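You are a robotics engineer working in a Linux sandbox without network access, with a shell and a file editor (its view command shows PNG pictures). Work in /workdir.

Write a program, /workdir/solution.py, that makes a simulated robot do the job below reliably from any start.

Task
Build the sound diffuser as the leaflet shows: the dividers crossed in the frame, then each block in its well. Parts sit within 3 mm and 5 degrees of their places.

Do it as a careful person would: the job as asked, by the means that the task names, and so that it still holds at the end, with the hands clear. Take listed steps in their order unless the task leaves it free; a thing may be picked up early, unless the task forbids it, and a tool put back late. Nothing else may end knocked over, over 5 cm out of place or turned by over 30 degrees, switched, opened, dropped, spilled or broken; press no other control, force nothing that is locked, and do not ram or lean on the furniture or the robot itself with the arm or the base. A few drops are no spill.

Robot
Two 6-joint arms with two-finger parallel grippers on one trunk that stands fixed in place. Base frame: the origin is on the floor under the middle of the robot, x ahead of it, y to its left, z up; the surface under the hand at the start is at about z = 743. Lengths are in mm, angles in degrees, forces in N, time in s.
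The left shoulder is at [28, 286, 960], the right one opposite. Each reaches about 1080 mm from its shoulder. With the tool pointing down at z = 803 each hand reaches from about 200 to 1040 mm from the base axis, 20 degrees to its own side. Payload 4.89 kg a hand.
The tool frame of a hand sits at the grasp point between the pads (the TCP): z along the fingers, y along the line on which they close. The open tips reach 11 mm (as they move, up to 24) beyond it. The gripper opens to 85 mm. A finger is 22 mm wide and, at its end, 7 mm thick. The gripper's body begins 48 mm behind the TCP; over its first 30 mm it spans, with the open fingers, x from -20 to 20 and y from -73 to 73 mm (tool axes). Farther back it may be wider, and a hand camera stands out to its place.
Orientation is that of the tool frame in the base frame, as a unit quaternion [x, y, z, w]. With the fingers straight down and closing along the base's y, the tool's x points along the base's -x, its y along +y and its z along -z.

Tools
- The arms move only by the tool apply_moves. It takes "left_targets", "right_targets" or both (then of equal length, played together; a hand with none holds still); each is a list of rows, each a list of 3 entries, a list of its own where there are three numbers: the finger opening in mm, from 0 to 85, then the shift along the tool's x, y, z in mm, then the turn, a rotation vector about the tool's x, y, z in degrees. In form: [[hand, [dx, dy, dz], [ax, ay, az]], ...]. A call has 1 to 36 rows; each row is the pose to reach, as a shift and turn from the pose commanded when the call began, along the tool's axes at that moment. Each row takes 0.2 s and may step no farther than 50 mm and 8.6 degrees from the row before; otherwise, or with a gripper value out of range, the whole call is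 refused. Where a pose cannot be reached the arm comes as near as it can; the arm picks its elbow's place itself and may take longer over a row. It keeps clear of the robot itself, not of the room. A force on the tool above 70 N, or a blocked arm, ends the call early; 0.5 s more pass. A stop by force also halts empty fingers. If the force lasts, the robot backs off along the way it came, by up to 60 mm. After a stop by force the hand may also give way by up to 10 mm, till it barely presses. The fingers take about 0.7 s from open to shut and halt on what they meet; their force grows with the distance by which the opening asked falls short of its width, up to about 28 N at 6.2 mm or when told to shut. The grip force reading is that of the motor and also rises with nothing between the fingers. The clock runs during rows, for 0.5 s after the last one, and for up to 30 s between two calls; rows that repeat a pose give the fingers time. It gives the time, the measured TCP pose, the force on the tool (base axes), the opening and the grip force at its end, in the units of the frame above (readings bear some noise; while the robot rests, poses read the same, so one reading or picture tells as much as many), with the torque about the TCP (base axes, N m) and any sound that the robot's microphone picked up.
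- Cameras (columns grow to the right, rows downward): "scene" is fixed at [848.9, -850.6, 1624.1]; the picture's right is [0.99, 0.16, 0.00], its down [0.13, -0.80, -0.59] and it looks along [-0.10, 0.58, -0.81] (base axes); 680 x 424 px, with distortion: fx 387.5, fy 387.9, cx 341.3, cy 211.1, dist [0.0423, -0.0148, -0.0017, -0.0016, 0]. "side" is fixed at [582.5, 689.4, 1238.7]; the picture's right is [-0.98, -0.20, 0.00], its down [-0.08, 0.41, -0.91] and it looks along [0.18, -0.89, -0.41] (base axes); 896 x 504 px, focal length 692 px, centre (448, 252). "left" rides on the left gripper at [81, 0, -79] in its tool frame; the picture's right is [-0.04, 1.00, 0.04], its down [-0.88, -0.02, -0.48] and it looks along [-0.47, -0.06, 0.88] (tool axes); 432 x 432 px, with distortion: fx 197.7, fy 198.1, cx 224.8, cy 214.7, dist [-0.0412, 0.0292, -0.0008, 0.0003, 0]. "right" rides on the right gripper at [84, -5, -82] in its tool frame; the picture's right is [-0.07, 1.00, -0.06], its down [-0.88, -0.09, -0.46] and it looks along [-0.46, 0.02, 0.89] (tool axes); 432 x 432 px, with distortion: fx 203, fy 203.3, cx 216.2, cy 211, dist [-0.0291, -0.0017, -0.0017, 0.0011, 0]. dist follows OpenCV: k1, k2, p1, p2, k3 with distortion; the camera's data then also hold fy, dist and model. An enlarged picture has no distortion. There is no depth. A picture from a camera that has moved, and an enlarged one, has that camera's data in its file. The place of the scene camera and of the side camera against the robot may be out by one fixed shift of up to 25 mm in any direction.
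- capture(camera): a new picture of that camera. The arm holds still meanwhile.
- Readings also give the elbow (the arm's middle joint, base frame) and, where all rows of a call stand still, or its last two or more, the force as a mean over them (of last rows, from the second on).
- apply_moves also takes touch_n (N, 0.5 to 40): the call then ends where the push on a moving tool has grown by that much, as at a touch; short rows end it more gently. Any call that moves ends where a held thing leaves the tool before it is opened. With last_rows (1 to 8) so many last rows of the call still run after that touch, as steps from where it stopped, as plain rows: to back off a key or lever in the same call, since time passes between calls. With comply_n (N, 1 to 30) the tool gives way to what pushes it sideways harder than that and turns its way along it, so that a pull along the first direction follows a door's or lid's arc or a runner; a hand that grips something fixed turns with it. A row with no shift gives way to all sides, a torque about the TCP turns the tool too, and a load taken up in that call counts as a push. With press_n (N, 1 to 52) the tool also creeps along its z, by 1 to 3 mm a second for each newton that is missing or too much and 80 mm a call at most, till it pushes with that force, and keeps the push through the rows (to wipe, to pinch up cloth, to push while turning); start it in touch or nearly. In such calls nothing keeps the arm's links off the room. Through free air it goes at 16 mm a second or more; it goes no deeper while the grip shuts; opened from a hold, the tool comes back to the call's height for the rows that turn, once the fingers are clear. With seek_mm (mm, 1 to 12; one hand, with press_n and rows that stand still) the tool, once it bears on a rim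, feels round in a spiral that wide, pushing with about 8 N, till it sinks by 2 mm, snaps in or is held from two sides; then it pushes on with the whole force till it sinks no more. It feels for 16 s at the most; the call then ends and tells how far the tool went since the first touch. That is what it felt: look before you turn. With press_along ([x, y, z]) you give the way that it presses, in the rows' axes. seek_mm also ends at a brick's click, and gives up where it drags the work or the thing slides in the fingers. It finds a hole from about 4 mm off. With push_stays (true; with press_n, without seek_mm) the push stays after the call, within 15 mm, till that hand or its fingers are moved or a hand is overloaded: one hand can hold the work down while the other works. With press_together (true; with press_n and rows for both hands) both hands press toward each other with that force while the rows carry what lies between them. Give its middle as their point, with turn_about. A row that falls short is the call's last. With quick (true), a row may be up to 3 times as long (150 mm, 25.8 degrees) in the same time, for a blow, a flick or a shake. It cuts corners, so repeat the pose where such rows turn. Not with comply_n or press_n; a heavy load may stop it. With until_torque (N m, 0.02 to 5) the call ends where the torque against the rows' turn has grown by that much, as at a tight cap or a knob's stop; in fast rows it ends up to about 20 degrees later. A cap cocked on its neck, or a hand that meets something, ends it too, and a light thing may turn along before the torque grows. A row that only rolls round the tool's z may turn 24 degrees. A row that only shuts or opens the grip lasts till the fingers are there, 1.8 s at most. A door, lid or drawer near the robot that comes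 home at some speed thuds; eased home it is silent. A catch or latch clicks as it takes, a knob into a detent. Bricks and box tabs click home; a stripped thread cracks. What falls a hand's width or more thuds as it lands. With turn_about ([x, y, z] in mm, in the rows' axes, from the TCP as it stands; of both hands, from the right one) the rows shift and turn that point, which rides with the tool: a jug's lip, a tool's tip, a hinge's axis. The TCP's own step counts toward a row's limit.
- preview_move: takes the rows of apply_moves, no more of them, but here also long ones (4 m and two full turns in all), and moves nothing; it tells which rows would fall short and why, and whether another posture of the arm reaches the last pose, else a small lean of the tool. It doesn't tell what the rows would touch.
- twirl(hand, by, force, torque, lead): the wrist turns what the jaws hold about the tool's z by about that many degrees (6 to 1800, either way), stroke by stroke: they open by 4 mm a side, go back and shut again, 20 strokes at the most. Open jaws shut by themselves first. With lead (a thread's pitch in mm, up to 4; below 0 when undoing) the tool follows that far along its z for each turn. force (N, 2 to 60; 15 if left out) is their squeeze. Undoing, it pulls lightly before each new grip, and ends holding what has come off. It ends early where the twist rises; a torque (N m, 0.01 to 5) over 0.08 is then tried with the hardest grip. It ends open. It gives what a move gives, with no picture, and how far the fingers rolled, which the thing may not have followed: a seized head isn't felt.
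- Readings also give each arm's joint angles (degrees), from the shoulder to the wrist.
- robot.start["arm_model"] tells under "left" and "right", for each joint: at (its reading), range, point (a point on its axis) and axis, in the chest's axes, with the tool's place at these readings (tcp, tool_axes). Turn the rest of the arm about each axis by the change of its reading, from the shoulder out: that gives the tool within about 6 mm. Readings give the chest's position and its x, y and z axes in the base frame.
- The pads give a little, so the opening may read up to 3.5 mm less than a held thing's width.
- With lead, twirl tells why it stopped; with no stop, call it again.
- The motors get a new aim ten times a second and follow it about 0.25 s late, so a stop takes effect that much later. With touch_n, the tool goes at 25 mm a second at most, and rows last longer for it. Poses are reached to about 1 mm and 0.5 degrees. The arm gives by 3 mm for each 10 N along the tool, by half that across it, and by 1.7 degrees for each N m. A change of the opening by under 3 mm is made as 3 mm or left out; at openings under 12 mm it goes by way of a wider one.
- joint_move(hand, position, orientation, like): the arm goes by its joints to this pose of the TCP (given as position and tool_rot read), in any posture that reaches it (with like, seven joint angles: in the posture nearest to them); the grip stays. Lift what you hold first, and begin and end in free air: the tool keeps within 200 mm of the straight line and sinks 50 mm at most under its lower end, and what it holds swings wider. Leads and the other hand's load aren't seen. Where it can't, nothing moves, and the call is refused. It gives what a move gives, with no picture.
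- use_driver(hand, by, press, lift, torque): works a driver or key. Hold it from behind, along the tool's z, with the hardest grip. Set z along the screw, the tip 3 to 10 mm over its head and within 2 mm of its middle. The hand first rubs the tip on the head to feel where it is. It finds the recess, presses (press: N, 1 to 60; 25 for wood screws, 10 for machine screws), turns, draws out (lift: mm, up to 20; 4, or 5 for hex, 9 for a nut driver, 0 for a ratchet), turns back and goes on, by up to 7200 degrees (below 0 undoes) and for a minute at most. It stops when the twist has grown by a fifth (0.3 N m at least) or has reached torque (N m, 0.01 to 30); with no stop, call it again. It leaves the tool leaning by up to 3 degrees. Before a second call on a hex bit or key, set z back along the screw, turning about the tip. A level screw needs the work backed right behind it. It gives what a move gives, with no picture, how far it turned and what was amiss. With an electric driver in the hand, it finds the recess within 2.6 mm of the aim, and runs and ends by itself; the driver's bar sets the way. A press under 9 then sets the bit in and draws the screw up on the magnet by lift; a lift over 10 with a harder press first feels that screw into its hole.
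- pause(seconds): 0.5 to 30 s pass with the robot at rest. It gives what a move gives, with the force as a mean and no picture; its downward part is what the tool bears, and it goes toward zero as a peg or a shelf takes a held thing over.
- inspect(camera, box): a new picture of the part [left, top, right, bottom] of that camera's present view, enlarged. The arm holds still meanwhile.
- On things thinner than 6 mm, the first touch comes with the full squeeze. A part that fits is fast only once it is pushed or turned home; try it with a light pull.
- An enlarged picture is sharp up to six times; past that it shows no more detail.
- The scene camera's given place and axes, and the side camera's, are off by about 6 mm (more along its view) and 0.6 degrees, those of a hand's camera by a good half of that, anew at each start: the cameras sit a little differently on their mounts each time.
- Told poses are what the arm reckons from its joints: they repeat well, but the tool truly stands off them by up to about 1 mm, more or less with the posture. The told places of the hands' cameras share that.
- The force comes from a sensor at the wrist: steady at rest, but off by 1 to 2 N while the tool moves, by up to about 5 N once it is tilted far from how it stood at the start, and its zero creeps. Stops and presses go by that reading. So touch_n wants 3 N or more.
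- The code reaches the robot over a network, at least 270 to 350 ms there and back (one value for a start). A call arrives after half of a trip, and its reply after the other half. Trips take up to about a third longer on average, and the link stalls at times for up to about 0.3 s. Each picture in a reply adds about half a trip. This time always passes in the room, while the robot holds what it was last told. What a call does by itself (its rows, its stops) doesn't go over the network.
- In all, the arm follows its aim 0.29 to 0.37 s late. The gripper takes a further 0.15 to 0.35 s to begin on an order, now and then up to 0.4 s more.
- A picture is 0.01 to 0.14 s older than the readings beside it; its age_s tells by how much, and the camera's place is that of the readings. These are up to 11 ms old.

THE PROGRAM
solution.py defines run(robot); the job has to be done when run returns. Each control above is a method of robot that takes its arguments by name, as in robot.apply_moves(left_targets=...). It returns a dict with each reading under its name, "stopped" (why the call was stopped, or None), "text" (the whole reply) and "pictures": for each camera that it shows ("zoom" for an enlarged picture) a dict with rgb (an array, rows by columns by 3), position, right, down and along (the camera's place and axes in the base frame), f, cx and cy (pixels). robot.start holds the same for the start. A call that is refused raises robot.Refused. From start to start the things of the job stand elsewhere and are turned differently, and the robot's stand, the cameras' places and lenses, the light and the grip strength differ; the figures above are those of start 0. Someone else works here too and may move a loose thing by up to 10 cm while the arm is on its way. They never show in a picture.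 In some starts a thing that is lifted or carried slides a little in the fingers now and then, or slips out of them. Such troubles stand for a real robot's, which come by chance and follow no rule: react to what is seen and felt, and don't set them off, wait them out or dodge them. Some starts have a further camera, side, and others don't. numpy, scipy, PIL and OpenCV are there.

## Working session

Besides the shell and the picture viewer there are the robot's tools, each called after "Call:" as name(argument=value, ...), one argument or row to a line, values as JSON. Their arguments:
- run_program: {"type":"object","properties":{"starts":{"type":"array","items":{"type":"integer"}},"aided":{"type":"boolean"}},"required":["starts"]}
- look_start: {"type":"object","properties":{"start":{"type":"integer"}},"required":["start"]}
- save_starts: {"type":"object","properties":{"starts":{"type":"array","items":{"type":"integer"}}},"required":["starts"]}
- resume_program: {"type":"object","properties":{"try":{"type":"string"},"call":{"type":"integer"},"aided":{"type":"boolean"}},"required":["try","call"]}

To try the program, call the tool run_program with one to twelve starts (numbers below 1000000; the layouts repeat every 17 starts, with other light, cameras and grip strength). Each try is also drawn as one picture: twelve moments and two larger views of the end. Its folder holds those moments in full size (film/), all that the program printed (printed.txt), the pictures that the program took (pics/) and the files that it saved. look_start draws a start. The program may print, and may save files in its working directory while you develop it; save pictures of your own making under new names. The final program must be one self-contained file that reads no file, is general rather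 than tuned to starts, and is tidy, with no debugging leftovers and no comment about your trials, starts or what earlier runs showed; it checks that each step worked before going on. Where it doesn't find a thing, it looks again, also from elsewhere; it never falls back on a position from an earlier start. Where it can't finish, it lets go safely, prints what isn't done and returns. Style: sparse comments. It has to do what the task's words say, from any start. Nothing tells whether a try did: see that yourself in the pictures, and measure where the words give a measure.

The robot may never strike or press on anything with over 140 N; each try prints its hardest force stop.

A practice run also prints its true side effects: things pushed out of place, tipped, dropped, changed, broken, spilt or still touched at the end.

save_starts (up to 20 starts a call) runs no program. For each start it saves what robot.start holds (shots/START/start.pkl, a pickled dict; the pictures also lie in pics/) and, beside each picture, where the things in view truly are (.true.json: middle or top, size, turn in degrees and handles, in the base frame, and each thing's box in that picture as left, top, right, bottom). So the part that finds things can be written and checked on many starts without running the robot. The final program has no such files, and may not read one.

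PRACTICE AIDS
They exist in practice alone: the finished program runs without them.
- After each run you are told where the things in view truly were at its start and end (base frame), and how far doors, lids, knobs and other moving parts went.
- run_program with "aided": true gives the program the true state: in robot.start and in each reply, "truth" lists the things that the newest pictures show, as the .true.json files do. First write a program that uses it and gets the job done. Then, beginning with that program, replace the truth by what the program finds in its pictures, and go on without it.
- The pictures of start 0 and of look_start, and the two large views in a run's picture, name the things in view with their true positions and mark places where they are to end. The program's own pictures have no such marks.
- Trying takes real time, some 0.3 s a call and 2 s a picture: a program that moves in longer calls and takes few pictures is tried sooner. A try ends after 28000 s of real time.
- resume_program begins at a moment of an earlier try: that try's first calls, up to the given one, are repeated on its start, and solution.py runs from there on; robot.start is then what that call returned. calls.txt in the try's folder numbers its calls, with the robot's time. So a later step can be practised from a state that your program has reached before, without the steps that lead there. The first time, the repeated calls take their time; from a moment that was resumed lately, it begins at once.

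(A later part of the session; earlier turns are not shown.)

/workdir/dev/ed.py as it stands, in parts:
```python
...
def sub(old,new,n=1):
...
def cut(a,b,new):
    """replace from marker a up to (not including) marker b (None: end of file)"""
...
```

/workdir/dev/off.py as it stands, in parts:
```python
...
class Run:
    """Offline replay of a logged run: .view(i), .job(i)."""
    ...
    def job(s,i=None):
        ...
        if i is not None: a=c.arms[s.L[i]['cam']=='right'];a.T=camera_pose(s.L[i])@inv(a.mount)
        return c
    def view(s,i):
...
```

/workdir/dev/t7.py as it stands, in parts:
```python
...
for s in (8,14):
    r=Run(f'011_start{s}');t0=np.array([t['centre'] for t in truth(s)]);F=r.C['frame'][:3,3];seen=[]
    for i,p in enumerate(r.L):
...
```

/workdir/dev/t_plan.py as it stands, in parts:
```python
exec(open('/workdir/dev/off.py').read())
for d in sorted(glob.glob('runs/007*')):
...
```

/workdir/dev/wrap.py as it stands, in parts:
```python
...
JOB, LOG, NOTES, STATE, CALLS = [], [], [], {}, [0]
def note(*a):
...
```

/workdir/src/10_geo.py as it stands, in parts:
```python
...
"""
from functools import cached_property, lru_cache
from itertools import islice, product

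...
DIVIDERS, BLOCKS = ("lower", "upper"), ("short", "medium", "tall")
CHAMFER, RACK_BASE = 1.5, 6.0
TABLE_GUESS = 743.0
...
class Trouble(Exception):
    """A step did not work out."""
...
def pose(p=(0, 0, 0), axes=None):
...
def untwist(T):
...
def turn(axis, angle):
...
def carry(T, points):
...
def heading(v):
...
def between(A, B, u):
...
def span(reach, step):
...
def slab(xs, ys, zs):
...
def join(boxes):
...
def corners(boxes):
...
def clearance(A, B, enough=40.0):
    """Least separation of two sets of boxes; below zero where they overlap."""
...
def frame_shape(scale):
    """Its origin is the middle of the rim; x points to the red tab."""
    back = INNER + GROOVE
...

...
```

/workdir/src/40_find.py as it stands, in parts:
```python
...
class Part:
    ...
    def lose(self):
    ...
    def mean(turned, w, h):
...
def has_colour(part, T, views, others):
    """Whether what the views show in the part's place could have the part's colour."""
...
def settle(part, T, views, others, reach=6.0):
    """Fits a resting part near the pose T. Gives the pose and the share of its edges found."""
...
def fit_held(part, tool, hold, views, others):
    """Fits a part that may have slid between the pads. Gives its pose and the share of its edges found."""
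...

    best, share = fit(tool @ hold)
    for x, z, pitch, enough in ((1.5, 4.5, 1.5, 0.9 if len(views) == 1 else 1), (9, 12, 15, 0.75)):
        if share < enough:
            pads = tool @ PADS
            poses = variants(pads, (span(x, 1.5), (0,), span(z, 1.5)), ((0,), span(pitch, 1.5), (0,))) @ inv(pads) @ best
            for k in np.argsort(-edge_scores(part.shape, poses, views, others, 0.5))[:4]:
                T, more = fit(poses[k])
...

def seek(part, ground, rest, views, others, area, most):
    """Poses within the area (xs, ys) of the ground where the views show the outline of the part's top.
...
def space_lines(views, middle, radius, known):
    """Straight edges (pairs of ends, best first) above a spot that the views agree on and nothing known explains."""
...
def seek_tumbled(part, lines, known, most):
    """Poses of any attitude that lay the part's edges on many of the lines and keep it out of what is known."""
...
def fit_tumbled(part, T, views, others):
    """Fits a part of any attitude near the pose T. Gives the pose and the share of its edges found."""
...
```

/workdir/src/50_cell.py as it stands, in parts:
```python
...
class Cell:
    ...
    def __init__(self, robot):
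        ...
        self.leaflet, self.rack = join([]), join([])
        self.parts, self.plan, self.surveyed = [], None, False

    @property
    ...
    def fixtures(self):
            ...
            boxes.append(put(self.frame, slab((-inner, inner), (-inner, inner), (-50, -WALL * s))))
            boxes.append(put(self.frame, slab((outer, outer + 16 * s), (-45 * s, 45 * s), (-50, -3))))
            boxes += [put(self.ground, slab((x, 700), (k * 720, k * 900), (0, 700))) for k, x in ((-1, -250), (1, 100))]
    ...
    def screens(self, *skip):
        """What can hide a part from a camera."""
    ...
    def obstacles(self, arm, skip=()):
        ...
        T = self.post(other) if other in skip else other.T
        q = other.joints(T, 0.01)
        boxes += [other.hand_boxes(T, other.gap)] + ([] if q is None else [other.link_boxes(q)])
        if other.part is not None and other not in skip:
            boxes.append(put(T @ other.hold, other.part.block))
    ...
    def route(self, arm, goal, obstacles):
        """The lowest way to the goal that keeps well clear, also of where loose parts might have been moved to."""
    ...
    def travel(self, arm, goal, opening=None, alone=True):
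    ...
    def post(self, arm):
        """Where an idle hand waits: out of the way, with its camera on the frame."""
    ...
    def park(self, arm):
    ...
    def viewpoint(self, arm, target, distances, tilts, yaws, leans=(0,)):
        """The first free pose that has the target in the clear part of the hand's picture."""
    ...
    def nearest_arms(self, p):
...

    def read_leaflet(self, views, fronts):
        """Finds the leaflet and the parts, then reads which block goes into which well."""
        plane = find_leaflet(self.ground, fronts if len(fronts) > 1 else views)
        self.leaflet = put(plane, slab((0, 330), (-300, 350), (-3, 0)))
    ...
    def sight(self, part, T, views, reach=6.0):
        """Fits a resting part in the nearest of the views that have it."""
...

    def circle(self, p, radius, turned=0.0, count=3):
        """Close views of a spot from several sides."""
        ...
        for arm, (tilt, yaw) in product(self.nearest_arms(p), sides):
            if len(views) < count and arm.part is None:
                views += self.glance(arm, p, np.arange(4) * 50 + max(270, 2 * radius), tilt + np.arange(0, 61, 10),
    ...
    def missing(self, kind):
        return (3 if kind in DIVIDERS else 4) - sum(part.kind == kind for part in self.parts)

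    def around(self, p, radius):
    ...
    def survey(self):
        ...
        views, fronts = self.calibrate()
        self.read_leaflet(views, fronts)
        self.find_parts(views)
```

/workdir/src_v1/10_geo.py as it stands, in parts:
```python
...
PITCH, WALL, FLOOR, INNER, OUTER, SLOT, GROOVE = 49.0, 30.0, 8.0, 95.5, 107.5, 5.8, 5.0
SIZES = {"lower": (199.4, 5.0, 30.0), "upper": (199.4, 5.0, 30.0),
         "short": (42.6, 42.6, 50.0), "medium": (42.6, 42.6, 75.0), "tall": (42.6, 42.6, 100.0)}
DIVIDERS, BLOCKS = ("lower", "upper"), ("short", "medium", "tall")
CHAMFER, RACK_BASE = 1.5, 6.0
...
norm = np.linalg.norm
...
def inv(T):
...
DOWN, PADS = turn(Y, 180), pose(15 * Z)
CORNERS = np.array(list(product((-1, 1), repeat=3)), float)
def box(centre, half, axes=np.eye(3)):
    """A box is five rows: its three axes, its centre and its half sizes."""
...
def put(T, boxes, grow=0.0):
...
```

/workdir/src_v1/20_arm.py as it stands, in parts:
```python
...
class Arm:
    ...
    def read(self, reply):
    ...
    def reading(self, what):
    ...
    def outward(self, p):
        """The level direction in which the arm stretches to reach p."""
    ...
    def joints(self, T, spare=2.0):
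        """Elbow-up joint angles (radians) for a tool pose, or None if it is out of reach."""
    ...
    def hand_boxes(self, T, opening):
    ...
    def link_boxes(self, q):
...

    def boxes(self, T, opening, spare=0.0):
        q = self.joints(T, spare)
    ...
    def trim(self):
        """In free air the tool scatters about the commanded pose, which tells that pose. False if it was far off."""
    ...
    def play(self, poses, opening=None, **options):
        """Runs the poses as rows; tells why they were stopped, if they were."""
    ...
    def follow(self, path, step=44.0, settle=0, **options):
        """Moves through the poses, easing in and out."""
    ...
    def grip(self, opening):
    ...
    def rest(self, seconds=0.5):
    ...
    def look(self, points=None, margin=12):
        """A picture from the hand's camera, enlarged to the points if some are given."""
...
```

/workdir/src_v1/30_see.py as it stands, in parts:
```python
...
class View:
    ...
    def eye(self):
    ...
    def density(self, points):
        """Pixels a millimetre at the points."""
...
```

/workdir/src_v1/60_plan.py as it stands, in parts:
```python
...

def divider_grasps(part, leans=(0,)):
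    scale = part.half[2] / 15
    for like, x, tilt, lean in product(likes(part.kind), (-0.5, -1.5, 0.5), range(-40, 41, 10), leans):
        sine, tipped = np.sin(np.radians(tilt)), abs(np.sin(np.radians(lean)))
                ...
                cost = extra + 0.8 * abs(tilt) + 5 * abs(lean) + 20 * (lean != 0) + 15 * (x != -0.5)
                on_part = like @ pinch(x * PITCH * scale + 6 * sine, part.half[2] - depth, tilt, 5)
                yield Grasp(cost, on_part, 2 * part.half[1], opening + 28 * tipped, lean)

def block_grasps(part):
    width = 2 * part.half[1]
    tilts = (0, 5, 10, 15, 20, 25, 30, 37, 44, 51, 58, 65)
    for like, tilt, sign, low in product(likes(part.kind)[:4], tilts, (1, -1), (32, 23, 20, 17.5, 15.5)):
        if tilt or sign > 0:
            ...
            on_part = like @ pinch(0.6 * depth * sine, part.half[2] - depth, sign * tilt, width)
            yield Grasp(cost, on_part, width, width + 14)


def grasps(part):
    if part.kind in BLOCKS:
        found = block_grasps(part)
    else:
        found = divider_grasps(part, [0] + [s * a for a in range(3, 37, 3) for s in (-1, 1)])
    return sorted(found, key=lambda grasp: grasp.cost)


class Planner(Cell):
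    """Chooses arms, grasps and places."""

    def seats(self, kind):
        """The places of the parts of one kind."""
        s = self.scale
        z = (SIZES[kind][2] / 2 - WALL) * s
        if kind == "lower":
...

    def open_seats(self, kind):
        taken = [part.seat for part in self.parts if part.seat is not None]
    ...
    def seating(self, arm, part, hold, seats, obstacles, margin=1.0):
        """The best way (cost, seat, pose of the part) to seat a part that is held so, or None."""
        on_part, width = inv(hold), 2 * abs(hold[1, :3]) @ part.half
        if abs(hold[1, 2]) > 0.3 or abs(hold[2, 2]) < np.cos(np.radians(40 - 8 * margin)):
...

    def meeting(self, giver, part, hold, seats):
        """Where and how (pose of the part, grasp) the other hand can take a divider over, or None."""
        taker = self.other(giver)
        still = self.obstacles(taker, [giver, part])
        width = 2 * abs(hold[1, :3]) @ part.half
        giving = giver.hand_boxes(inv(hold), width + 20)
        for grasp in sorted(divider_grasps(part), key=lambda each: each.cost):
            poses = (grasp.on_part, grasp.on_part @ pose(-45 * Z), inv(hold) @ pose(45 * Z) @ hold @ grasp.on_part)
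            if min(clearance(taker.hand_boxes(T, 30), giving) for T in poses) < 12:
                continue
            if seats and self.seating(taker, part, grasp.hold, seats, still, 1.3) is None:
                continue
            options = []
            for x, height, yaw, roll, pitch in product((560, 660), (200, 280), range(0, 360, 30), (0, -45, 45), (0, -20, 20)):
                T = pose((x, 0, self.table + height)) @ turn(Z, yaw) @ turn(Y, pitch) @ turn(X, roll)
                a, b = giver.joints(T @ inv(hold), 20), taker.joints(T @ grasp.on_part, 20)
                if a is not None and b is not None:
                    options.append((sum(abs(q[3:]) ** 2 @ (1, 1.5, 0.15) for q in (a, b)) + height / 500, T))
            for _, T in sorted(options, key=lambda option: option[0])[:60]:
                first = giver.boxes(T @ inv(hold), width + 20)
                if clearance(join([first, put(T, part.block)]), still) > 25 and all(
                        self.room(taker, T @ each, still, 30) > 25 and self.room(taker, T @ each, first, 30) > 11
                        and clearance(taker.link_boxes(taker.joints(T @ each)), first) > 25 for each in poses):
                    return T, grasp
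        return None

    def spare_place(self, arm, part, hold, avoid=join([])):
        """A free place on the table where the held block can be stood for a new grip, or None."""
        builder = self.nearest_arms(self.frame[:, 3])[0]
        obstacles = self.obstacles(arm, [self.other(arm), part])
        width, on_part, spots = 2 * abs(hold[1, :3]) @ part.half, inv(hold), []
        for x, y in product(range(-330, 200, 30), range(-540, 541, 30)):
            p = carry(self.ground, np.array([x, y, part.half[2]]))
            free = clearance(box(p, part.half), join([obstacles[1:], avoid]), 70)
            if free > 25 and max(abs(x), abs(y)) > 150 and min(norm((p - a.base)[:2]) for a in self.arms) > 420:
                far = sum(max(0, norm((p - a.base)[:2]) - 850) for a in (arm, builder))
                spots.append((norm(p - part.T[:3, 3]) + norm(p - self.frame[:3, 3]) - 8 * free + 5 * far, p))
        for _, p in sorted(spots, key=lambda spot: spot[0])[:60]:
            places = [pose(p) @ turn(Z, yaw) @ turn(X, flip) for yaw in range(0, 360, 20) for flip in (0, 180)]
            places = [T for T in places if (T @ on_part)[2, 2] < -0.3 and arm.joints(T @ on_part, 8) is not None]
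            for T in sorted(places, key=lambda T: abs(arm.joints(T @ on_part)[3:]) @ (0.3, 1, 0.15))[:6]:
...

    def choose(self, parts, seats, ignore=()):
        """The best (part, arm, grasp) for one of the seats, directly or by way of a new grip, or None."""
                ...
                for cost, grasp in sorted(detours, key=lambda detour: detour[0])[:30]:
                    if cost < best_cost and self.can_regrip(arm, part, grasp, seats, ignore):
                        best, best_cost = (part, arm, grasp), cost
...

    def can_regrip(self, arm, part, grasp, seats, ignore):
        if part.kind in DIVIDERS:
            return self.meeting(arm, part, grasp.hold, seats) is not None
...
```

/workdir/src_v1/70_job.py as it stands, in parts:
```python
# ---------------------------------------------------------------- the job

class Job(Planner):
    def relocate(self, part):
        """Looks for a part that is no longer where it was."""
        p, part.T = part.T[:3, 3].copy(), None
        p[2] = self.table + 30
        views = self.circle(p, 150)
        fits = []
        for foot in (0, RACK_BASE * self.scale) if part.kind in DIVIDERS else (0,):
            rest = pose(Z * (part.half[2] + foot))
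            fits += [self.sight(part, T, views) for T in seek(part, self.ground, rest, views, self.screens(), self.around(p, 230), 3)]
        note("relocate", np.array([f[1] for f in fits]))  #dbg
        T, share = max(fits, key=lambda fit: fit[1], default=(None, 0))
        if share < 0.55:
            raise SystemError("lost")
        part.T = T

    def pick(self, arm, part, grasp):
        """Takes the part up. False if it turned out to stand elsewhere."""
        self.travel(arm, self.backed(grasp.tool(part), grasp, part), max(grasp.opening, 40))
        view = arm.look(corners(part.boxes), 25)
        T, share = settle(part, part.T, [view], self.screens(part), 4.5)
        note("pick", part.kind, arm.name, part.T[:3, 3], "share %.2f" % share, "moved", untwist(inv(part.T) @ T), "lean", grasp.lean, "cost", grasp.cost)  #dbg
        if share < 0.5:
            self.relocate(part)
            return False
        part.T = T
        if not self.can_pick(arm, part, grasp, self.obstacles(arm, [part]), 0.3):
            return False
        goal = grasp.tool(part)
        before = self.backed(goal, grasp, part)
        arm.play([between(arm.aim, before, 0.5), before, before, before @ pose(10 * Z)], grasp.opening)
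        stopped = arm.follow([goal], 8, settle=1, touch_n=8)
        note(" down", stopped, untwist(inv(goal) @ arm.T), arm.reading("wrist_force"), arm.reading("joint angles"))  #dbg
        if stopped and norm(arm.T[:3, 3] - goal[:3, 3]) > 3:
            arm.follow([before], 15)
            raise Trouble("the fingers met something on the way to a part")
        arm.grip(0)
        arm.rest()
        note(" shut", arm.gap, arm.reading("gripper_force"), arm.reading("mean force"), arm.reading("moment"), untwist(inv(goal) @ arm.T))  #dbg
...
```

```bash
cd /workdir && cat > /tmp/e2.py <<'E'
exec(open('/workdir/dev/ed.py').read())
# ---- held fit: wider slide
sub('''    for x, z, pitch, enough in ((1.5, 4.5, 1.5, 0.9 if len(views) == 1 else 1), (9, 12, 15, 0.75)):
        if share < enough:
            pads = tool @ PADS
            poses = variants(pads, (span(x, 1.5), (0,), span(z, 1.5)), ((0,), span(pitch, 1.5), (0,))) @ inv(pads) @ best
''','''    stages = ((1.5, span(4.5, 1.5), 1.5, 0.9 if len(views) == 1 else 1), (9, span(12, 1.5), 15, 0.75),
              (9, np.arange(9, 33, 1.5), 6, 0.65), (4.5, span(6, 1.5), 45, 0.55))
    for x, zs, pitch, enough in stages:
        if share < enough:
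            pads = tool @ PADS
            poses = variants(pads, (span(x, 1.5), (0,), zs), ((0,), span(pitch, 1.5), (0,))) @ inv(pads) @ first
''')
sub('''    best, share = fit(tool @ hold)
''','''    first, share = fit(tool @ hold)
    best = first
''')
# ---- tab
sub('''        self.parts, self.plan, self.surveyed = [], None, False
''','''        self.parts, self.plan, self.facing, self.surveyed = [], None, np.eye(4), False
''')
sub('''            boxes.append(put(self.frame, slab((outer,''','''            boxes.append(put(self.frame @ self.facing, slab((outer,''')
sub('''    def read_leaflet(self, views, fronts):
        """Finds the leaflet and the parts, then reads which block goes into which well."""
''','''    def find_tab(self, views):
        """The red tab marks the side of the frame that is up on the leaflet."""
        tab = slab((OUTER * self.scale, (OUTER + 14) * self.scale), (-35, 35), (-35, -5))
        reds = [view.tints[0] - view.tints[1] > 0.4 for view in views]
        sides = [turn(Z, angle) for angle in (0, 90, 180, 270)]
        shares = [np.concatenate([red[view.cover(put(self.frame @ side, tab))] for view, red in zip(views, reds)]).mean()
                  for side in sides]
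        note("tab", np.array(shares))  #dbg
        self.facing = sides[np.argmax(shares)]

    def read_leaflet(self, views, fronts):
        """Finds the leaflet and reads which block goes into which well."""
''')
sub('''        self.read_leaflet(views, fronts)
''','''        self.find_tab(views)
        self.read_leaflet(views, fronts)
''')
sub('''    """Its origin is the middle of the rim; x points to the red tab."""''','''    """Its origin is the middle of the rim."""''')
# ---- grasps
sub('''def divider_grasps(part, leans=(0,)):
    scale = part.half[2] / 15
    for like, x, tilt, lean in product(likes(part.kind), (-0.5, -1.5, 0.5), range(-40, 41, 10), leans):''','''def face_grasps(part, leans=(0,), flip=0):
    """Grasps on a divider's faces."""
    scale = part.half[2] / 15
    for like, x, tilt, lean in product(likes(part.kind), (-0.5, -1.5, 0.5), range(-40, 41, 10), leans):''')
sub('on_part = like @ pinch(x * PITCH * scale + 6 * sine,','on_part = like @ turn(X, flip) @ pinch(x * PITCH * scale + 6 * sine,')
sub('def block_grasps(part):','''def edge_grasps(part):
    """Grasps across the width of a divider that lies."""
    width = 2 * part.half[2]
    for like, side, x, tilt, low in product(likes(part.kind), (90, -90), (-25, 25, -70, 70), span(30, 10), (10, 7, 4.7)):
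        depth = low * part.half[1] / 2.5 - 11 * abs(np.sin(np.radians(tilt)))
        cost = 20 + 0.4 * abs(x) + 2 * abs(tilt) - 2 * low
        for extra, room in ((0, 14), (10, 6)):
            yield Grasp(cost + extra, like @ turn(X, side) @ pinch(x, part.half[1] - depth, tilt, width), width, width + room)


def block_grasps(part):''')
sub('product(likes(part.kind)[:4], tilts','product(likes(part.kind), tilts')
sub('''            yield Grasp(cost, on_part, width, width + 14)
''','''            yield Grasp(cost, on_part, width, width + 14)
            yield Grasp(cost + 45, on_part, width, width + 6)
''')
cut('def grasps(part):','class Planner','''def grasps(part):
    """The grasps that come from above, best first."""
    if part.kind in BLOCKS:
        found = block_grasps(part)
    else:
        found = [*face_grasps(part, span(36, 3), 0 if part.T[2, 2] > 0 else 180), *edge_grasps(part)]
    return sorted((grasp for grasp in found if grasp.tool(part)[2, 2] < -0.3), key=lambda grasp: grasp.cost)


''')
cut('        s = self.scale\n        z = (SIZES[kind][2]','    def open_seats','''        s, frame = self.scale, self.frame @ self.facing
        z = (SIZES[kind][2] / 2 - WALL) * s
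        if kind == "lower":
            return [frame @ pose((k * PITCH * s, 0, z)) @ turn(Z, 90) for k in (1, 0, -1)]
        if kind == "upper":
            return [frame @ pose((0, k * PITCH * s, z)) for k in (0, -1, 1)]
        return [frame @ pose(((i - 1.5) * PITCH * s, (j - 1.5) * PITCH * s, z))
                for (i, j), wanted in sorted(self.plan.items(), reverse=True) if wanted == kind]

''')
sub('on_part, width = inv(hold), 2 * abs(hold[1, :3]) @ part.half','on_part, width = inv(hold), part.width(hold)')
cut('    def meeting(','    def choose(','''    def meeting(self, giver, part, hold, seats):
        """Where and how (pose of the part, grasp) the other hand can take a divider over, or None."""
        taker = self.other(giver)
        still = self.obstacles(taker, [giver, part])
        opening = part.width(hold) + 20
        giving = giver.hand_boxes(inv(hold), opening)
        places = None
        for grasp in sorted(face_grasps(part), key=lambda each: each.cost):
            poses = (grasp.on_part, grasp.on_part @ pose(-45 * Z), inv(hold) @ pose(45 * Z) @ hold @ grasp.on_part)
            if grasp.opening < 16 or min(clearance(taker.hand_boxes(T, 30), giving) for T in poses) < 12:
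                continue
            if seats and self.seating(taker, part, grasp.hold, seats, still, 1.3) is None:
                continue
            places = places or [pose((self.frame[0, 3] - back, 0, self.table + height)) @ turn(Z, yaw) @ turn(Y, pitch) @ turn(X, roll)
                                for back, height, yaw, roll, pitch
                                in product((210, 120), (180, 280), range(0, 360, 30), span(90, 45), (0, -20, 20))]
            options = []
            for T in places:
                a = giver.joints(T @ inv(hold), 20)
                b = None if a is None else taker.joints(T @ grasp.on_part, 20)
                if b is not None:
                    options.append((sum(abs(q[3:]) ** 2 @ (1, 1.5, 0.15) for q in (a, b)) + T[2, 3] / 500, T))
            for _, T in sorted(options, key=lambda option: option[0])[:60]:
                first = giver.boxes(T @ inv(hold), opening)
                if clearance(join([first, put(T, part.block)]), still[:-len(first)]) > 25 and all(
                        self.room(taker, T @ each, still, 30) > 25 and self.room(taker, T @ each, first, 30) > 11
                        and clearance(taker.link_boxes(taker.joints(T @ each)), first) > 25 for each in poses):
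                    return T, grasp
        awkward = abs(hold[1, 1]) < 0.7 or hold[2, 2] > 0
        return self.meeting(giver, part, hold, []) if seats and awkward else None

    def spare_place(self, arm, part, hold, avoid=join([])):
        """A free place on the table where the held part can be put for a new grip, or None."""
        builder = self.nearest_arms(self.frame[:, 3])[0]
        obstacles = self.obstacles(arm, [self.other(arm), part])
        things, on_part, spots = join([obstacles[1:], avoid]), inv(hold), []
        for x, y in product(range(-300, 200, 30), range(-540, 541, 30)):
            p = carry(self.ground, np.array([x, y, 0]))
            free = clearance(box(p, part.half[[0, 0, 2]]), things, 70)
            if free > 25 and max(abs(x), abs(y)) > 150 and min(norm((p - a.base)[:2]) for a in self.arms) > 420:
                far = sum(max(0, norm((p - a.base)[:2]) - 850) for a in (arm, builder))
                brink = max(0, part.half[0] - x - 280) + max(0, part.half[0] + abs(y) - 520)
                spots.append((norm(p - part.T[:3, 3]) + norm(p - self.frame[:3, 3]) - 8 * free + 5 * (far + brink), p))
        rests = [turn(Z, yaw) @ pose(Z * part.half[1 if flip % 180 else 2]) @ turn(X, flip)
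                 for yaw in range(0, 360, 20) for flip in range(0, 360, 180 if part.kind in BLOCKS else 90)]
        rests = [T for T in rests if (T @ on_part)[2, 2] < -0.3]
        for _, p in sorted(spots, key=lambda spot: spot[0])[:60]:
            places = [pose(p) @ T for T in rests if arm.joints(pose(p) @ T @ on_part, 8) is not None]
            for T in sorted(places, key=lambda T: abs(arm.joints(T @ on_part)[3:]) @ (0.3, 1, 0.15))[:6]:
                tool, opening = T @ on_part, part.width(hold) + 14
                if self.room(arm, tool, obstacles, opening) > 1 and all(
                        self.room(arm, each, obstacles, opening) > 8 for each in (pose(8 * Z) @ tool, tool @ pose(-60 * Z))):
                    return T
        return None

''')
sub('self.can_regrip(arm, part, grasp, seats, ignore)','self.can_regrip(arm, part, grasp, seats)')
sub('''    def can_regrip(self, arm, part, grasp, seats, ignore):
        if part.kind in DIVIDERS:''','''    def can_regrip(self, arm, part, grasp, seats):
        if part.kind in DIVIDERS and seats:''')
open('/workdir/src/65_watch.py','w').write('''# ---------------------------------------------------------------- keeping track

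class Tracker(Planner):
    """Keeps what is known of the parts true to what the cameras show."""

    def check_grip(self, arm):
        part = arm.part
        part.T = arm.T @ arm.hold
        if arm.gap < max(part.width(arm.hold) - 6, 0.8):
            part.lose()
            raise Trouble(f"a {part.kind} part slipped from the fingers")

    def see_hold(self, arm, more=()):
        """Measures how the part sits in the fingers, in this hand's picture and in any more views."""
        part = arm.part
        self.check_grip(arm)
        for margin in (20, 45, 20):
            points = carry(arm.hold, part.shape.points)
            if part.kind in DIVIDERS and abs(arm.hold[1, 1]) > 0.7:
                points = points[points[:, 0] > -1]
            views = [arm.look(carry(arm.T, points), margin), *more]
            T, share = fit_held(part, arm.T, arm.hold, views, self.screens(part))
            note(" hold%d %.2f" % (len(views), share), untwist(inv(arm.T @ PADS) @ T @ inv(arm.hold) @ PADS), "gap", arm.gap)  #dbg
            slide = norm(corners(put(T, part.block)) - corners(put(arm.T @ arm.hold, part.block)), axis=1).max()
            if share > 0.35:
                arm.hold = inv(arm.T) @ T
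            part.T = arm.T @ arm.hold
            if share > 0.75 or share > 0.5 and slide < 5:
                return

    def view_past(self, arm, points, margin):
        """A picture of the points, in which the other arm may stand."""
        view, other = arm.look(points, margin), self.other(arm)
        view.fingers = join([view.fingers, put(np.eye(4), other.bulk(other.T), 2.5)])
        return view

    def see_frame(self, arm, points=np.zeros((0, 3))):
        """A view of the frame (if it is made out), and the small shift that lays the known frame on the one shown."""
        view = self.view_past(arm, np.vstack([carry(self.frame, CORNERS * (OUTER, OUTER, 0) * self.scale), points]), 6)
        others = join(put(p.T, p.block, 1.5) for p in self.parts if p.T is not None)
        T, share = fit_edges(frame_shape(self.scale), self.frame, [view], others, (1, 1, 0.7, 0.05, 0.05, 0.2),
                             (3, 2, 1.2, 0.7, 0.4))
        note(" frame %s %.2f" % (arm.name, share), untwist(inv(self.frame) @ T))  #dbg
        return ([view], T @ inv(self.frame)) if share > 0.5 else ([], np.eye(4))

    def watch(self, arm, points, shift):
        """What the other hand sees of points at the frame, in this arm's terms: a list of no or one view."""
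        views, theirs = self.see_frame(self.other(arm), points)
        for view in views:
            view.T = shift @ inv(theirs) @ view.T
        return views

    def audit(self, views):
        """Loose parts that the views ought to show, but do not, become lost. False if there are such."""
        gone = []
        for part in self.parts:
            if part.loose:
                others = self.screens(part)
                clear = [view for view in views if view.density(part.T[:3, 3]) > 0.6
                         and len(view.visible(part.shape, part.T, others)) > 0.3 * len(part.shape.points)]
                if clear:
                    T, share = settle(part, part.T, clear, others)
                    SC.append((part.kind, len(clear), clear[0].density(part.T[:3, 3]), share, untwist(inv(part.T) @ T)))  #dbg
                    if share < 0.4:
                        note("audit", part.kind, part.T[:3, 3], len(clear), share)  #dbg
                        gone.append(part)
                    elif len(clear) > 2 and share > 0.6:
                        part.T = T
        for part in gone:
            part.lose()
        return not gone

    def locate(self, part, views, p):
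        """The pose near p at which the views show the part best, and the share of its edges that they show."""
        others, fits = self.screens(), [(None, 0.0)]
        known = join([self.fixtures(), *(each.boxes for each in self.parts if each.resting)])

        def attempts():
            yield [self.sight(part, T, views, 1.5) for T in self.open_seats(part.kind)]
            feet = (0, RACK_BASE * self.scale) if part.kind in DIVIDERS else (0,)
            rests = [pose(Z * (part.half[2] + foot)) for foot in feet] + [pose(Z * part.half[1]) @ turn(X, 90)]
            poses = [T for rest in rests for T in seek(part, self.ground, rest, views, others, self.around(p, 230), 2)]
            if part.kind in DIVIDERS:
                poses += [T @ turn(X, 180) for T in poses]
            yield [self.sight(part, T, views) for T in poses]
            lines = space_lines(views, np.r_[p[:2], self.table], 230, known)
            yield [fit_tumbled(part, T, views, others) for T in seek_tumbled(part, lines, known, 6)] if lines else []

        for found in attempts():
            note(" locate", *["%.2f%s%s" % (s, "" if has_colour(part, T, views, others) else "c", "" if clearance(put(T, part.block), known) > -2.5 else "x") for T, s in found])  #dbg
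            fits += [(T, share) for T, share in found
                     if (-2.5 < clearance(put(T, part.block), known) < 15 or self.seat_under(part, T))
                     and has_colour(part, T, views, others)]
            if max(share for _, share in fits) > 0.8:
                break
        return max(fits, key=lambda fit: fit[1])

    def seat_under(self, part, T):
        """The open seat (with the part's pose in it) that a part at T is in or partly in, or None."""
        for seat, like in product(self.open_seats(part.kind), likes(part.kind)):
            if (abs(corners(put(T, part.block)) - corners(put(seat @ like, part.block))) < (3.5, 3.5, 12)).all():
                return seat, seat @ like
        return None

    def search(self, part):
        """Looks for a lost part, first where it last was and then farther off. Gives it up if it is nowhere."""
        middle = carry(inv(self.ground), part.last[:3, 3]) * (1, 1, 0)
        grid = sorted(product((-240, 0, 240), range(-480, 481, 240), (0,)), key=lambda spot: norm(spot - middle))
        spots = [middle, middle, *(middle + 150 * turn(Z, angle)[:3, 0] for angle in range(0, 360, 72)), *grid]
        best, best_share = None, 0.0
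        for k, spot in enumerate(spots):
            p = carry(self.ground, spot + 25 * Z)
            for radius in (170, 40 + part.half.max()):
                views = self.circle(p, radius, 25.0 * (k == 1), 5)
                if len(views) < 2:
                    break
                self.audit(views)
                T, share = self.locate(part, views, p)
                note("search", part.kind, k, radius, len(views), share, None if T is None else untwist(T))  #dbg
                if share > best_share:
                    best, best_share = T, share
                if not 0.4 < share < 0.75:
                    break
                p = T[:3, 3]
            if best_share > (0.62 if k == 0 else 0.55 if k < 6 else 0.45):
                part.seat, part.T = self.seat_under(part, best) or (None, best)
                return
        self.parts.remove(part)


''')
sub('''    def boxes(self, T, opening, spare=0.0):''','''    def bulk(self, T):
        """The boxes of the hand as it is opened now, and of the arm if its posture is known."""
        q = self.joints(T, 0.001)
        return join([self.hand_boxes(T, self.gap)] + ([] if q is None else [self.link_boxes(q)]))

    def boxes(self, T, opening, spare=0.0):''')
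sub('''        q = other.joints(T, 0.01)
        boxes += [other.hand_boxes(T, other.gap)] + ([] if q is None else [other.link_boxes(q)])
''','''        boxes.append(other.bulk(T))
''')
open('/workdir/src/70_job.py','w').write('''# ---------------------------------------------------------------- the job

MOST_STEPS, MOST_FAILURES = 150, 8


class Job(Tracker):
    def __init__(self, robot):
        super().__init__(robot)
        self.current, self.reviewed = None, set()

    def pick(self, part, arm, grasp):
        """Takes the part up. False if it, or something near it, turned out to stand elsewhere."""
        self.current = part
        before = self.backed(grasp.tool(part), grasp, part)
        high = self.raised(arm, before, self.table + 150)
        self.travel(arm, before if high is None else high, max(grasp.opening, 40))
        near = part.T[:3, 3] + CORNERS * (200, 200, 0)
        if not self.audit([self.view_past(each, near, 0) for each in self.arms]):
            return False
        self.travel(arm, before)
        T, share = settle(part, part.T, [arm.look(corners(part.boxes), 25)], self.screens(part), 4.5)
        note("pick", part.kind, arm.name, part.T[:3, 3], "share %.2f" % share, "moved", untwist(inv(part.T) @ T), "lean", grasp.lean, "cost", grasp.cost)  #dbg
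        if share < 0.5 - 0.1 * part.failures:
            part.lose()
            raise Trouble(f"a {part.kind} part is not where it was")
        if share > 0.5:
            part.T = T
        if not self.can_pick(arm, part, grasp, self.obstacles(arm, [part]), 0.3):
            raise Trouble(f"there is no room to grasp a {part.kind} part")
        goal = grasp.tool(part)
        before = self.backed(goal, grasp, part)
        arm.play([between(arm.aim, before, 0.5), before, before, before @ pose(10 * Z)], grasp.opening)
        stopped = arm.follow([goal], 8, settle=1, touch_n=8)
        note(" down", stopped, untwist(inv(goal) @ arm.T), arm.reading("wrist_force"), arm.reading("joint angles"))  #dbg
        if not stopped or norm(arm.T[:3, 3] - goal[:3, 3]) < 3:
            arm.grip(0)
            arm.rest()
        note(" shut", arm.gap, arm.reading("gripper_force"), arm.reading("wrist_force"), arm.reading("moment"), untwist(inv(goal) @ arm.T))  #dbg
        if arm.opening or not max(grasp.width - 4.5, 0.8) < arm.gap < grasp.width + 3 + 0.3 * abs(grasp.lean):
            arm.grip(grasp.opening)
            arm.follow([before], 10)
            part.lose()
            raise Trouble(f"the fingers did not close on a {part.kind} part")
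        arm.part, arm.hold, part.holder = part, grasp.hold, arm
        high = self.raised(arm, goal, goal[2, 3] + 42)
        stopped = arm.follow([pose(20 * Z) @ goal] + ([] if high is None else [high]), 5 if grasp.lean else 14)
        note(" lifted", stopped, arm.gap, arm.reading("wrist_force"), arm.reading("moment"))  #dbg
        self.check_grip(arm)
        return True

    def height_left(self, arm, place, shift):
        """How far the held part's highest corner is still above its place."""
        self.check_grip(arm)
        self.see_hold(arm, self.watch(arm, corners(arm.part.boxes), shift))
        note("  off", untwist(inv(shift @ place) @ arm.part.T), arm.reading("wrist_force"))  #dbg
        return (corners(arm.part.boxes) - corners(put(shift @ place, arm.part.block)))[:, 2].max()

    def wiggle(self, arm, radius):
        """Circles under a light push so that a part which stands on an edge drops in."""
        middle, a = pose(-1.0 * Z) @ arm.aim, np.radians(np.arange(0, 720, 45))
        sizes = radius * np.linspace(0.5, 1, len(a))
        arm.play([pose(r * np.array([np.cos(b), np.sin(b), 0])) @ middle for b, r in zip(a, sizes)] + [middle] * 2)

    def insert(self, arm, seat, place):
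        """Lines the held part up by sight, then lowers it by feel, trying anew a little aside where it is held up."""
        part, depth = arm.part, WALL * self.scale
        clear = self.rise(part, seat)
        self.travel(arm, pose(Z * clear) @ place @ inv(arm.hold))

        def tool(height, aside=np.zeros(3)):
            return shift @ pose(Z * height) @ place @ pose(aside) @ inv(arm.hold)

        def fits():
            return self.room(arm, tool(0), self.obstacles(arm), part.width(arm.hold) + 6, 0.1) > -1.5

        for heights in ((clear, depth + 7), (depth + 3.5,)):
            self.check_grip(arm)
            shift = self.see_frame(arm)[1]
            self.height_left(arm, place, shift)
            if fits():
                arm.follow([tool(h) for h in heights], 14, settle=2)
                arm.trim()
        aside, nudges = np.zeros(3), 0
        for peck in count(1):
            self.check_grip(arm)
            if peck > 15 or not fits():
                arm.shift(Z * (clear - (part.T - place)[2, 3]), 6)
                raise Trouble(f"a {part.kind} part does not go into its place")
            arm.follow([pose(Z * (arm.aim - tool(0))[2, 3]) @ tool(0, aside), tool(-1, aside)], 2.5, settle=2, touch_n=5)
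            left = self.height_left(arm, place, shift)
            if left > 9 and peck % 3 == 0:
                self.wiggle(arm, 2.0)
                arm.follow([tool(-1, aside)], 2.5, settle=2, touch_n=8)
                left = self.height_left(arm, place, shift)
            if left > (1.8 if peck == 1 else 9):
                note(" BLOCKED", peck, left)  #dbg
                aside = min(0.4 + 0.08 * peck, 1.3) * turn(Z, 90 + 137.5 * peck)[:3, 0] * (left > 9)
            else:
                along = (inv(shift @ place) @ part.T)[0, 3]
                if part.kind != "lower" or abs(along) < 0.22 + 0.04 * nudges or peck > 12:
                    break
                aside, nudges = aside - X * along / (1.5 + 0.5 * nudges), nudges + 1
            arm.follow([pose(3 * Z) @ arm.aim, tool(left + 3, aside)], 10, settle=1)
        self.release(arm, 9)
        part.T, part.seat = place, seat
        arm.shift(Z * 40)
        self.review(arm, [part])

    def release(self, arm, extra):
        part = arm.part
        arm.grip(part.width(arm.hold) + extra)
        part.T, part.holder, arm.part = arm.T @ arm.hold, None, None

    def press(self, arm, spot):
        """Pushes down on a spot with the shut fingers."""
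        obstacles, out = self.obstacles(arm, [self.other(arm)]), heading(arm.outward(spot))
        for tilt, yaw in product((0, 10, 20, 30), (45, -45, 135, -135, 0, 90, -90)):
            T = pose(spot) @ turn(Z, out) @ turn(Y, -tilt) @ turn(Z, heading(self.frame[:, 0]) - out + yaw) @ pinch(0, 0, 0, 0)
            if all(self.room(arm, pose(height * Z) @ T, obstacles, 0) > height / 4 for height in (8, 30)):
                self.travel(arm, pose(30 * Z) @ T, 0)
                arm.follow([pose(15 * Z) @ T], 10, settle=3)
                stopped = arm.follow([pose(-6 * Z) @ T], 2, settle=2, touch_n=18)
                note(" pressed", bool(stopped), arm.reading("wrist_force"), (arm.T - T)[2, 3])  #dbg
                arm.follow([pose(30 * Z) @ T], 20)
                arm.grip(30)
                return

    def review(self, arm, parts):
        """Sees that the parts sit in their places, and presses home what stands proud. Any others become lost."""
        for attempt in range(4):
            points = corners(join(part.boxes for part in parts))
            views, shift = self.see_frame(arm, points)
            views += self.watch(arm, points, shift)
            proud = []
            for part in parts:
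                place, others = shift @ part.T, self.screens(part)
                if sum(len(view.visible(part.shape, place, others)) for view in views) > 30:
                    T, share = fit_seated(part, place, views, others)
                    note(" placed %s %.2f" % (part.kind, share), untwist(inv(place) @ T))  #dbg
                    rises = (corners(put(T, part.block)) - corners(put(place, part.block)))[:, 2]
                    if share < 0.35 or attempt == 3 and rises.mean() > 2.8:
                        part.lose()
                        raise Trouble(f"a {part.kind} part does not sit in its place")
                    if rises.max() > 1.8 and attempt < 3:
                        end = 0.74 * part.half[0] * CORNERS[rises.argmax(), 0] * (part.kind in DIVIDERS)
                        proud.append((part, [carry(place, x * X) + part.half[2] * Z for x in dict.fromkeys((end, -end))]))
            for _, spots in proud:
                for spot in spots:
                    self.press(arm, spot)
            parts = [part for part, _ in proud]
            if not parts:
                return

    def hand_over(self, giver, place, grasp):
        taker, part = self.other(giver), giver.part
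        self.travel(giver, place @ inv(giver.hold))
        self.see_hold(giver)
        self.travel(taker, part.T @ grasp.on_part @ pose(-45 * Z), 30, alone=False)
        self.check_grip(giver)
        views = [self.view_past(taker, corners(part.boxes), 20)]
        T, share = fit_edges(part.shape, part.T, views, join([]), (2, 2, 0.5, 0.2, 0.5, 0.5), (3, 2, 1, 0.5))
        note(" taker sees %.2f" % share, untwist(inv(part.T) @ T))  #dbg
        before = taker.aim
        stopped = taker.follow([(T if share > 0.4 else part.T) @ grasp.on_part], 8, settle=1, touch_n=8)
        if not stopped:
            taker.grip(0)
            taker.rest()
        note(" taken", stopped, taker.gap, taker.reading("wrist_force"), untwist(inv(T @ grasp.on_part) @ taker.T))  #dbg
        if not 0.8 < taker.gap < grasp.width + 4:
            taker.grip(30)
            taker.follow([before], 15)
            raise Trouble("the other hand did not get hold of the divider")
        self.release(giver, 20)
        taker.part, taker.hold, part.holder = part, grasp.hold, taker
        giver.shift(-45 * giver.T[:3, 2])
        self.park(giver)

    def put_aside(self, arm, avoid=join([])):
        """Puts the held part on a free spot of the table or, if there is none, straight down."""
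        part = arm.part
        place = self.spare_place(arm, part, arm.hold, avoid)
        if place is not None:
            self.travel(arm, pose(25 * Z) @ place @ inv(arm.hold))
            self.see_hold(arm)
            arm.follow([pose(height * Z) @ place @ inv(arm.hold) for height in (20, 6)], 14)
        self.set_down(arm)
        if place is None:
            part.lose()
        else:
            part.T = place

    def set_down(self, arm):
        """Lowers the held part till it bears, and lets go."""
        self.check_grip(arm)
        height = corners(arm.part.boxes)[:, 2].min() - self.table
        stopped = arm.shift(-Z * (height + 1.5), 2, settle=1, touch_n=4)
        note(" set down", bool(stopped), arm.reading("wrist_force"), height)  #dbg
        self.check_grip(arm)
        self.release(arm, 14)
        arm.shift(-60 * arm.T[:3, 2])

    def deliver(self, arm):
        """Seats the held part, or passes it on for a better grip."""
        part = arm.part
        self.see_hold(arm)
        seats = self.open_seats(part.kind) if part in self.waiting() else []
        way = self.seating(arm, part, arm.hold, seats, self.obstacles(arm, [self.other(arm)]), 0.0)
        if way is not None:
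            return self.insert(arm, *way[1:])
        part.failures += 0.5
        meeting = self.meeting(arm, part, arm.hold, seats) if seats and part.kind in DIVIDERS else None
        return self.put_aside(arm) if meeting is None else self.hand_over(arm, *meeting)

    def waiting(self):
        """The parts that could go in now, in the leaflet's order."""
        kinds = [kind for kind in DIVIDERS if self.open_seats(kind)][:1] or BLOCKS
        return [p for kind in kinds for p in self.parts if p.kind == kind and p.seat is None and p.failures < MOST_FAILURES]

    def fetch(self, parts):
        """Takes one of the parts up, a fallen one first, or clears a neighbour out of the way. False if nothing helps."""
        seats = self.open_seats(parts[0].kind)
        fallen = [p for p in parts if abs(p.T[2, 2]) < 0.97 or abs(inv(self.frame) @ p.T)[:2, 3].max() < OUTER + 20]
        choice = self.choose(fallen, seats) or self.choose([p for p in parts if p not in fallen], seats)
        if choice is not None:
            self.pick(*choice)
            return True
        pairs = [(clearance(p.boxes, other.boxes, 130), p, other) for p in parts for other in self.parts
                 if other.loose and other is not p]
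        for distance, part, other in sorted(pairs, key=lambda pair: pair[0]):
            choice = distance < 130 and (distance < 25 or self.choose([part], seats, [other])) and self.choose([other], [])
            if choice:
                note("clearing", other.kind, distance)  #dbg
                if self.pick(*choice):
                    self.see_hold(choice[1])
                    self.put_aside(choice[1], put(part.T, part.block, 110))
                return True
        return False

    def withdraw(self, arm):
        """Lifts an empty hand straight out from among the things."""
        high = self.raised(arm, arm.aim, self.table + 175)
        if arm.part is None and high is not None and high[2, 3] > arm.aim[2, 3] + 1:
            arm.follow([high], 20, settle=1)
            arm.trim()

    def step(self):
        """Does the next thing. False once nothing more can be done."""
        for arm in self.arms:
            if arm.part is not None:
                self.deliver(arm)
                return True
        for part in self.parts:
            if part.T is None:
                for arm in self.arms:
                    self.withdraw(arm)
                self.search(part)
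                return True
        unseen = [p for p in self.parts if p.seat is not None and p not in self.reviewed]
        if unseen and not self.open_seats(unseen[0].kind):
            self.reviewed.update(unseen)
            arm = self.nearest_arms(self.frame[:, 3])[0]
            goal = self.viewpoint(arm, self.frame[:3, 3], (280, 320, 360), (0, 10, 20, 30), (0,))
            if goal is not None:
                self.travel(arm, goal, 85)
                group = DIVIDERS if unseen[0].kind in DIVIDERS else BLOCKS
                self.review(arm, [p for p in self.parts if p.seat is not None and p.kind in group])
            return True
        return any(self.fetch(list(parts)) for _, parts in groupby(self.waiting(), lambda part: part.kind))

    def build(self):
        self.survey()
        for _ in range(MOST_STEPS):
            try:
                if not self.step():
                    return
            except Trouble as trouble:
                note("TROUBLE", trouble)  #dbg
                print(f"{trouble}; trying again")
                if self.current is not None:
                    self.current.failures += 1
                for arm in self.arms:
                    arm.rest()

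    def finish(self):
        """Lets go of anything still held and takes both hands clear."""
        for action in (self.put_aside, self.set_down):
            for arm in self.arms:
                with suppress(Trouble):
                    if arm.part is not None:
                        action(arm)
        for action, arm in product((self.withdraw, self.park), self.arms):
            with suppress(Trouble):
                action(arm)

    def report(self):
        for kind in SIZES:
            left = NUMBERS[kind] - sum(part.kind == kind and part.seat is not None for part in self.parts)
            if left:
                print(f"Not done: {left} {kind} {'divider' if kind in DIVIDERS else 'block'}(s) not in place.")


def run(robot):
    job = Job(robot)
    JOB.append(job)  #dbg
    try:
        job.build()
    except Trouble as trouble:
        note("TROUBLE", trouble)  #dbg
        print(f"Stopped: {trouble}.")
    finally:
        job.finish()
        job.report()
''')
sub('from itertools import islice, product','from itertools import count, groupby, islice, product')
sub('from functools import','from contextlib import suppress\nfrom functools import')
sub('CHAMFER, RACK_BASE','NUMBERS = {"lower": 3, "upper": 3, "short": 4, "medium": 4, "tall": 4}\nCHAMFER, RACK_BASE')
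sub('return (3 if kind in DIVIDERS else 4) - sum','return NUMBERS[kind] - sum')
sub('def seek(part, ground','''def fit_seated(part, place, views, others):
    """Fits a part that may stand proud of its place. Gives its pose and the share of its edges found."""
    pitches = span(4.5, 0.5) if part.kind in DIVIDERS else (0,)
    poses = variants(place, ((0,), (0,), np.sign(place[2, 2]) * np.arange(0, 16.0)), ((0,), pitches, (0,)))
    home, raised = (fit_edges(part.shape, T, views, others, (0.5, 0.5, 2, 0.3, 1, 0.3), (1.2, 0.7, 0.5))
                    for T in (place, poses[edge_scores(part.shape, poses, views, others, 0.4).argmax()]))
    return raised if raised[1] > home[1] + 0.03 else home


def seek(part, ground''')
sub('turned=0.0, count=3):','turned=0.0, number=3):')
sub('if len(views) < count and','if len(views) < number and')
E
python3 /tmp/e2.py && grep -n "count" src/*.py | cut -c1-140
```

```text
src/10_geo.py:7:from itertools import count, groupby, islice, product
src/30_see.py:94:    total, count = np.zeros(len(poses)), 0
src/30_see.py:109:        count += weight
src/30_see.py:110:    return total / max(count, 1)
src/40_find.py:37:    total, weights, count = 0, 1e-6, 0
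src/40_find.py:42:        total, weights, count = total + weight * sample(image, uv), weights + weight, count + seen
src/40_find.py:43:    return total / weights, count
src/40_find.py:287:    image, count = mosaic(views, [np.dstack(view.tints) for view in views], masks, plane_grid(plane, xs, ys))
src/40_find.py:288:    pale = (count > 0) & (abs(image[..., :2]).sum(2) < 0.2)
src/40_find.py:293:    ink = np.float32(np.where(count > 0, cv2.morphologyEx(ink, cv2.MORPH_CLOSE, np.ones((int(5 / step) | 1,) * 2)), 0.5))
src/40_find.py:308:        if typical and (nearest == chosen[:, None]).mean(1).min() > 0.85 and sample(np.float32(count), uv).mean(1).min() 
src/70_job.py:84:        for peck in count(1):
```

```bash
cd /workdir && cat > /tmp/e3.py <<'E'
exec(open('/workdir/dev/ed.py').read())
sub('from itertools import count, groupby','from itertools import groupby')
sub('for peck in count(1):','for peck in range(1, 17):')
sub('still[:-len(first)]) > 25','around) > 25')
sub('''        still = self.obstacles(taker, [giver, part])
''','''        still, around = self.obstacles(taker, [giver, part]), self.obstacles(giver, [taker, part])
''')
E
python3 /tmp/e3.py; sed -i "s/        return c$/        for a in c.arms: a.aim=a.T\n        return c/" dev/off.py
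cat > dev/t6.py <<'E'
exec(open('/workdir/dev/off.py').read())
for s in (5,7,9,14):
    c=Run(f'011_start{s}').job();a=c.arms[s!=9];t0=time.time()
    if s==14:
        p,a,g=c.choose([p for p in c.parts if p.kind=='medium' and p.seat is None],c.open_seats('medium'));G=c.backed(g.tool(p),g,p)
    else: G=c.post(a)
    t1=time.time();P=c.route(a,G,c.obstacles(a));print(s,P is not None and min(c.room(a,T,c.obstacles(a),spare=.001) for T in P),t1-t0,time.time()-t1)
rng=np.random.default_rng(0);R=[]
for s in (1,6,8,10,11,12,15):
    r=Run(f'011_start{s}');n=[i for i,l in enumerate(r.L) if l['job']['surveyed']][0];c=r.job(n);V=[r.view(i) for i in range(1,n)]
    c.find_tab(V)
    for v in V[::2]:
        for p in c.parts:
            o=c.screens(p);d=v.density(p.T[:3,3])
            if d>0.45 and len(v.visible(p.shape,p.T,o))>0.3*len(p.shape.points):
                F=pose(turn(Z,rng.uniform(0,360))[:3,0]*rng.uniform(30,90))@p.T
                R.append((list(SIZES).index(p.kind),d,settle(p,p.T,[v],o)[1],settle(p,F,[v],o)[1] if clearance(put(F,p.block),o)>5 else np.nan))
R=np.array(R)
for k in range(5):
    for lo,hi in ((.45,.6),(.6,.9),(.9,9)):
        m=R[(R[:,0]==k)&(R[:,1]>lo)&(R[:,1]<hi)]
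        if len(m): print(k,lo,len(m),np.percentile(m[:,2],(0,5,50)),np.nanpercentile(m[:,3],(50,90,100)))
E
python3 dev/t6.py; python3 dev/t_plan.py 0 5 16
```

```text
5 40.0 0.002143383026123047 0.2859914302825928
7 40.0 0.001092672348022461 0.2911520004272461
9 40.0 0.0011973381042480469 0.2147386074066162
14 27.605369560485485 0.15136408805847168 0.9957654476165771
tab [0.08 0.   0.   0.  ]
tab [0.38 0.   0.   0.  ]
tab [0.32 0.   0.   0.  ]
tab [0.34 0.   0.   0.  ]
tab [0.2 0.  0.  0. ]
tab [0.45 0.   0.   0.  ]
tab [0.3 0.  0.  0. ]
0 0.45 38 [0.63 0.65 0.82] [0.47 0.63 0.71]
0 0.6 35 [0.68 0.68 0.82] [0.49 0.75 0.89]
0 0.9 21 [0.71 0.82 0.87] [0.45 0.64 0.67]
1 0.45 40 [0.49 0.51 0.92] [0.53 0.74 0.86]
1 0.6 21 [0.59 0.62 0.88] [0.55 0.68 0.72]
1 0.9 24 [0.87 0.88 0.95] [0.42 0.55 0.64]
2 0.45 44 [0.53 0.57 0.78] [0.29 0.39 0.52]
2 0.6 36 [0.41 0.58 0.77] [0.3  0.4  0.47]
2 0.9 30 [0.5  0.63 0.79] [0.21 0.43 0.5 ]
3 0.45 33 [0.74 0.75 0.81] [0.34 0.52 0.67]
3 0.6 31 [0.69 0.73 0.82] [0.34 0.49 0.57]
3 0.9 18 [0.77 0.79 0.89] [0.28 0.42 0.48]
4 0.45 25 [0.75 0.77 0.82] [0.34 0.42 0.51]
4 0.6 29 [0.55 0.73 0.81] [0.29 0.48 0.62]
4 0.9 29 [0.74 0.78 0.88] [0.37 0.52 0.86]
16 lL0 lL0 lL-10/9 uL0 uL0 uL0 sR0 sL0 sR0 sR-10 mR0 mL0 mL0 mR0 tR0 tR-5 8s
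5 lL0 lL0 lL0 uL0 uL0 uL0 sL-5 sR0 sL-10 sR-20 mL0 mL0 mR-5 mR-5 tL0 tL-44v tL0 7s
```

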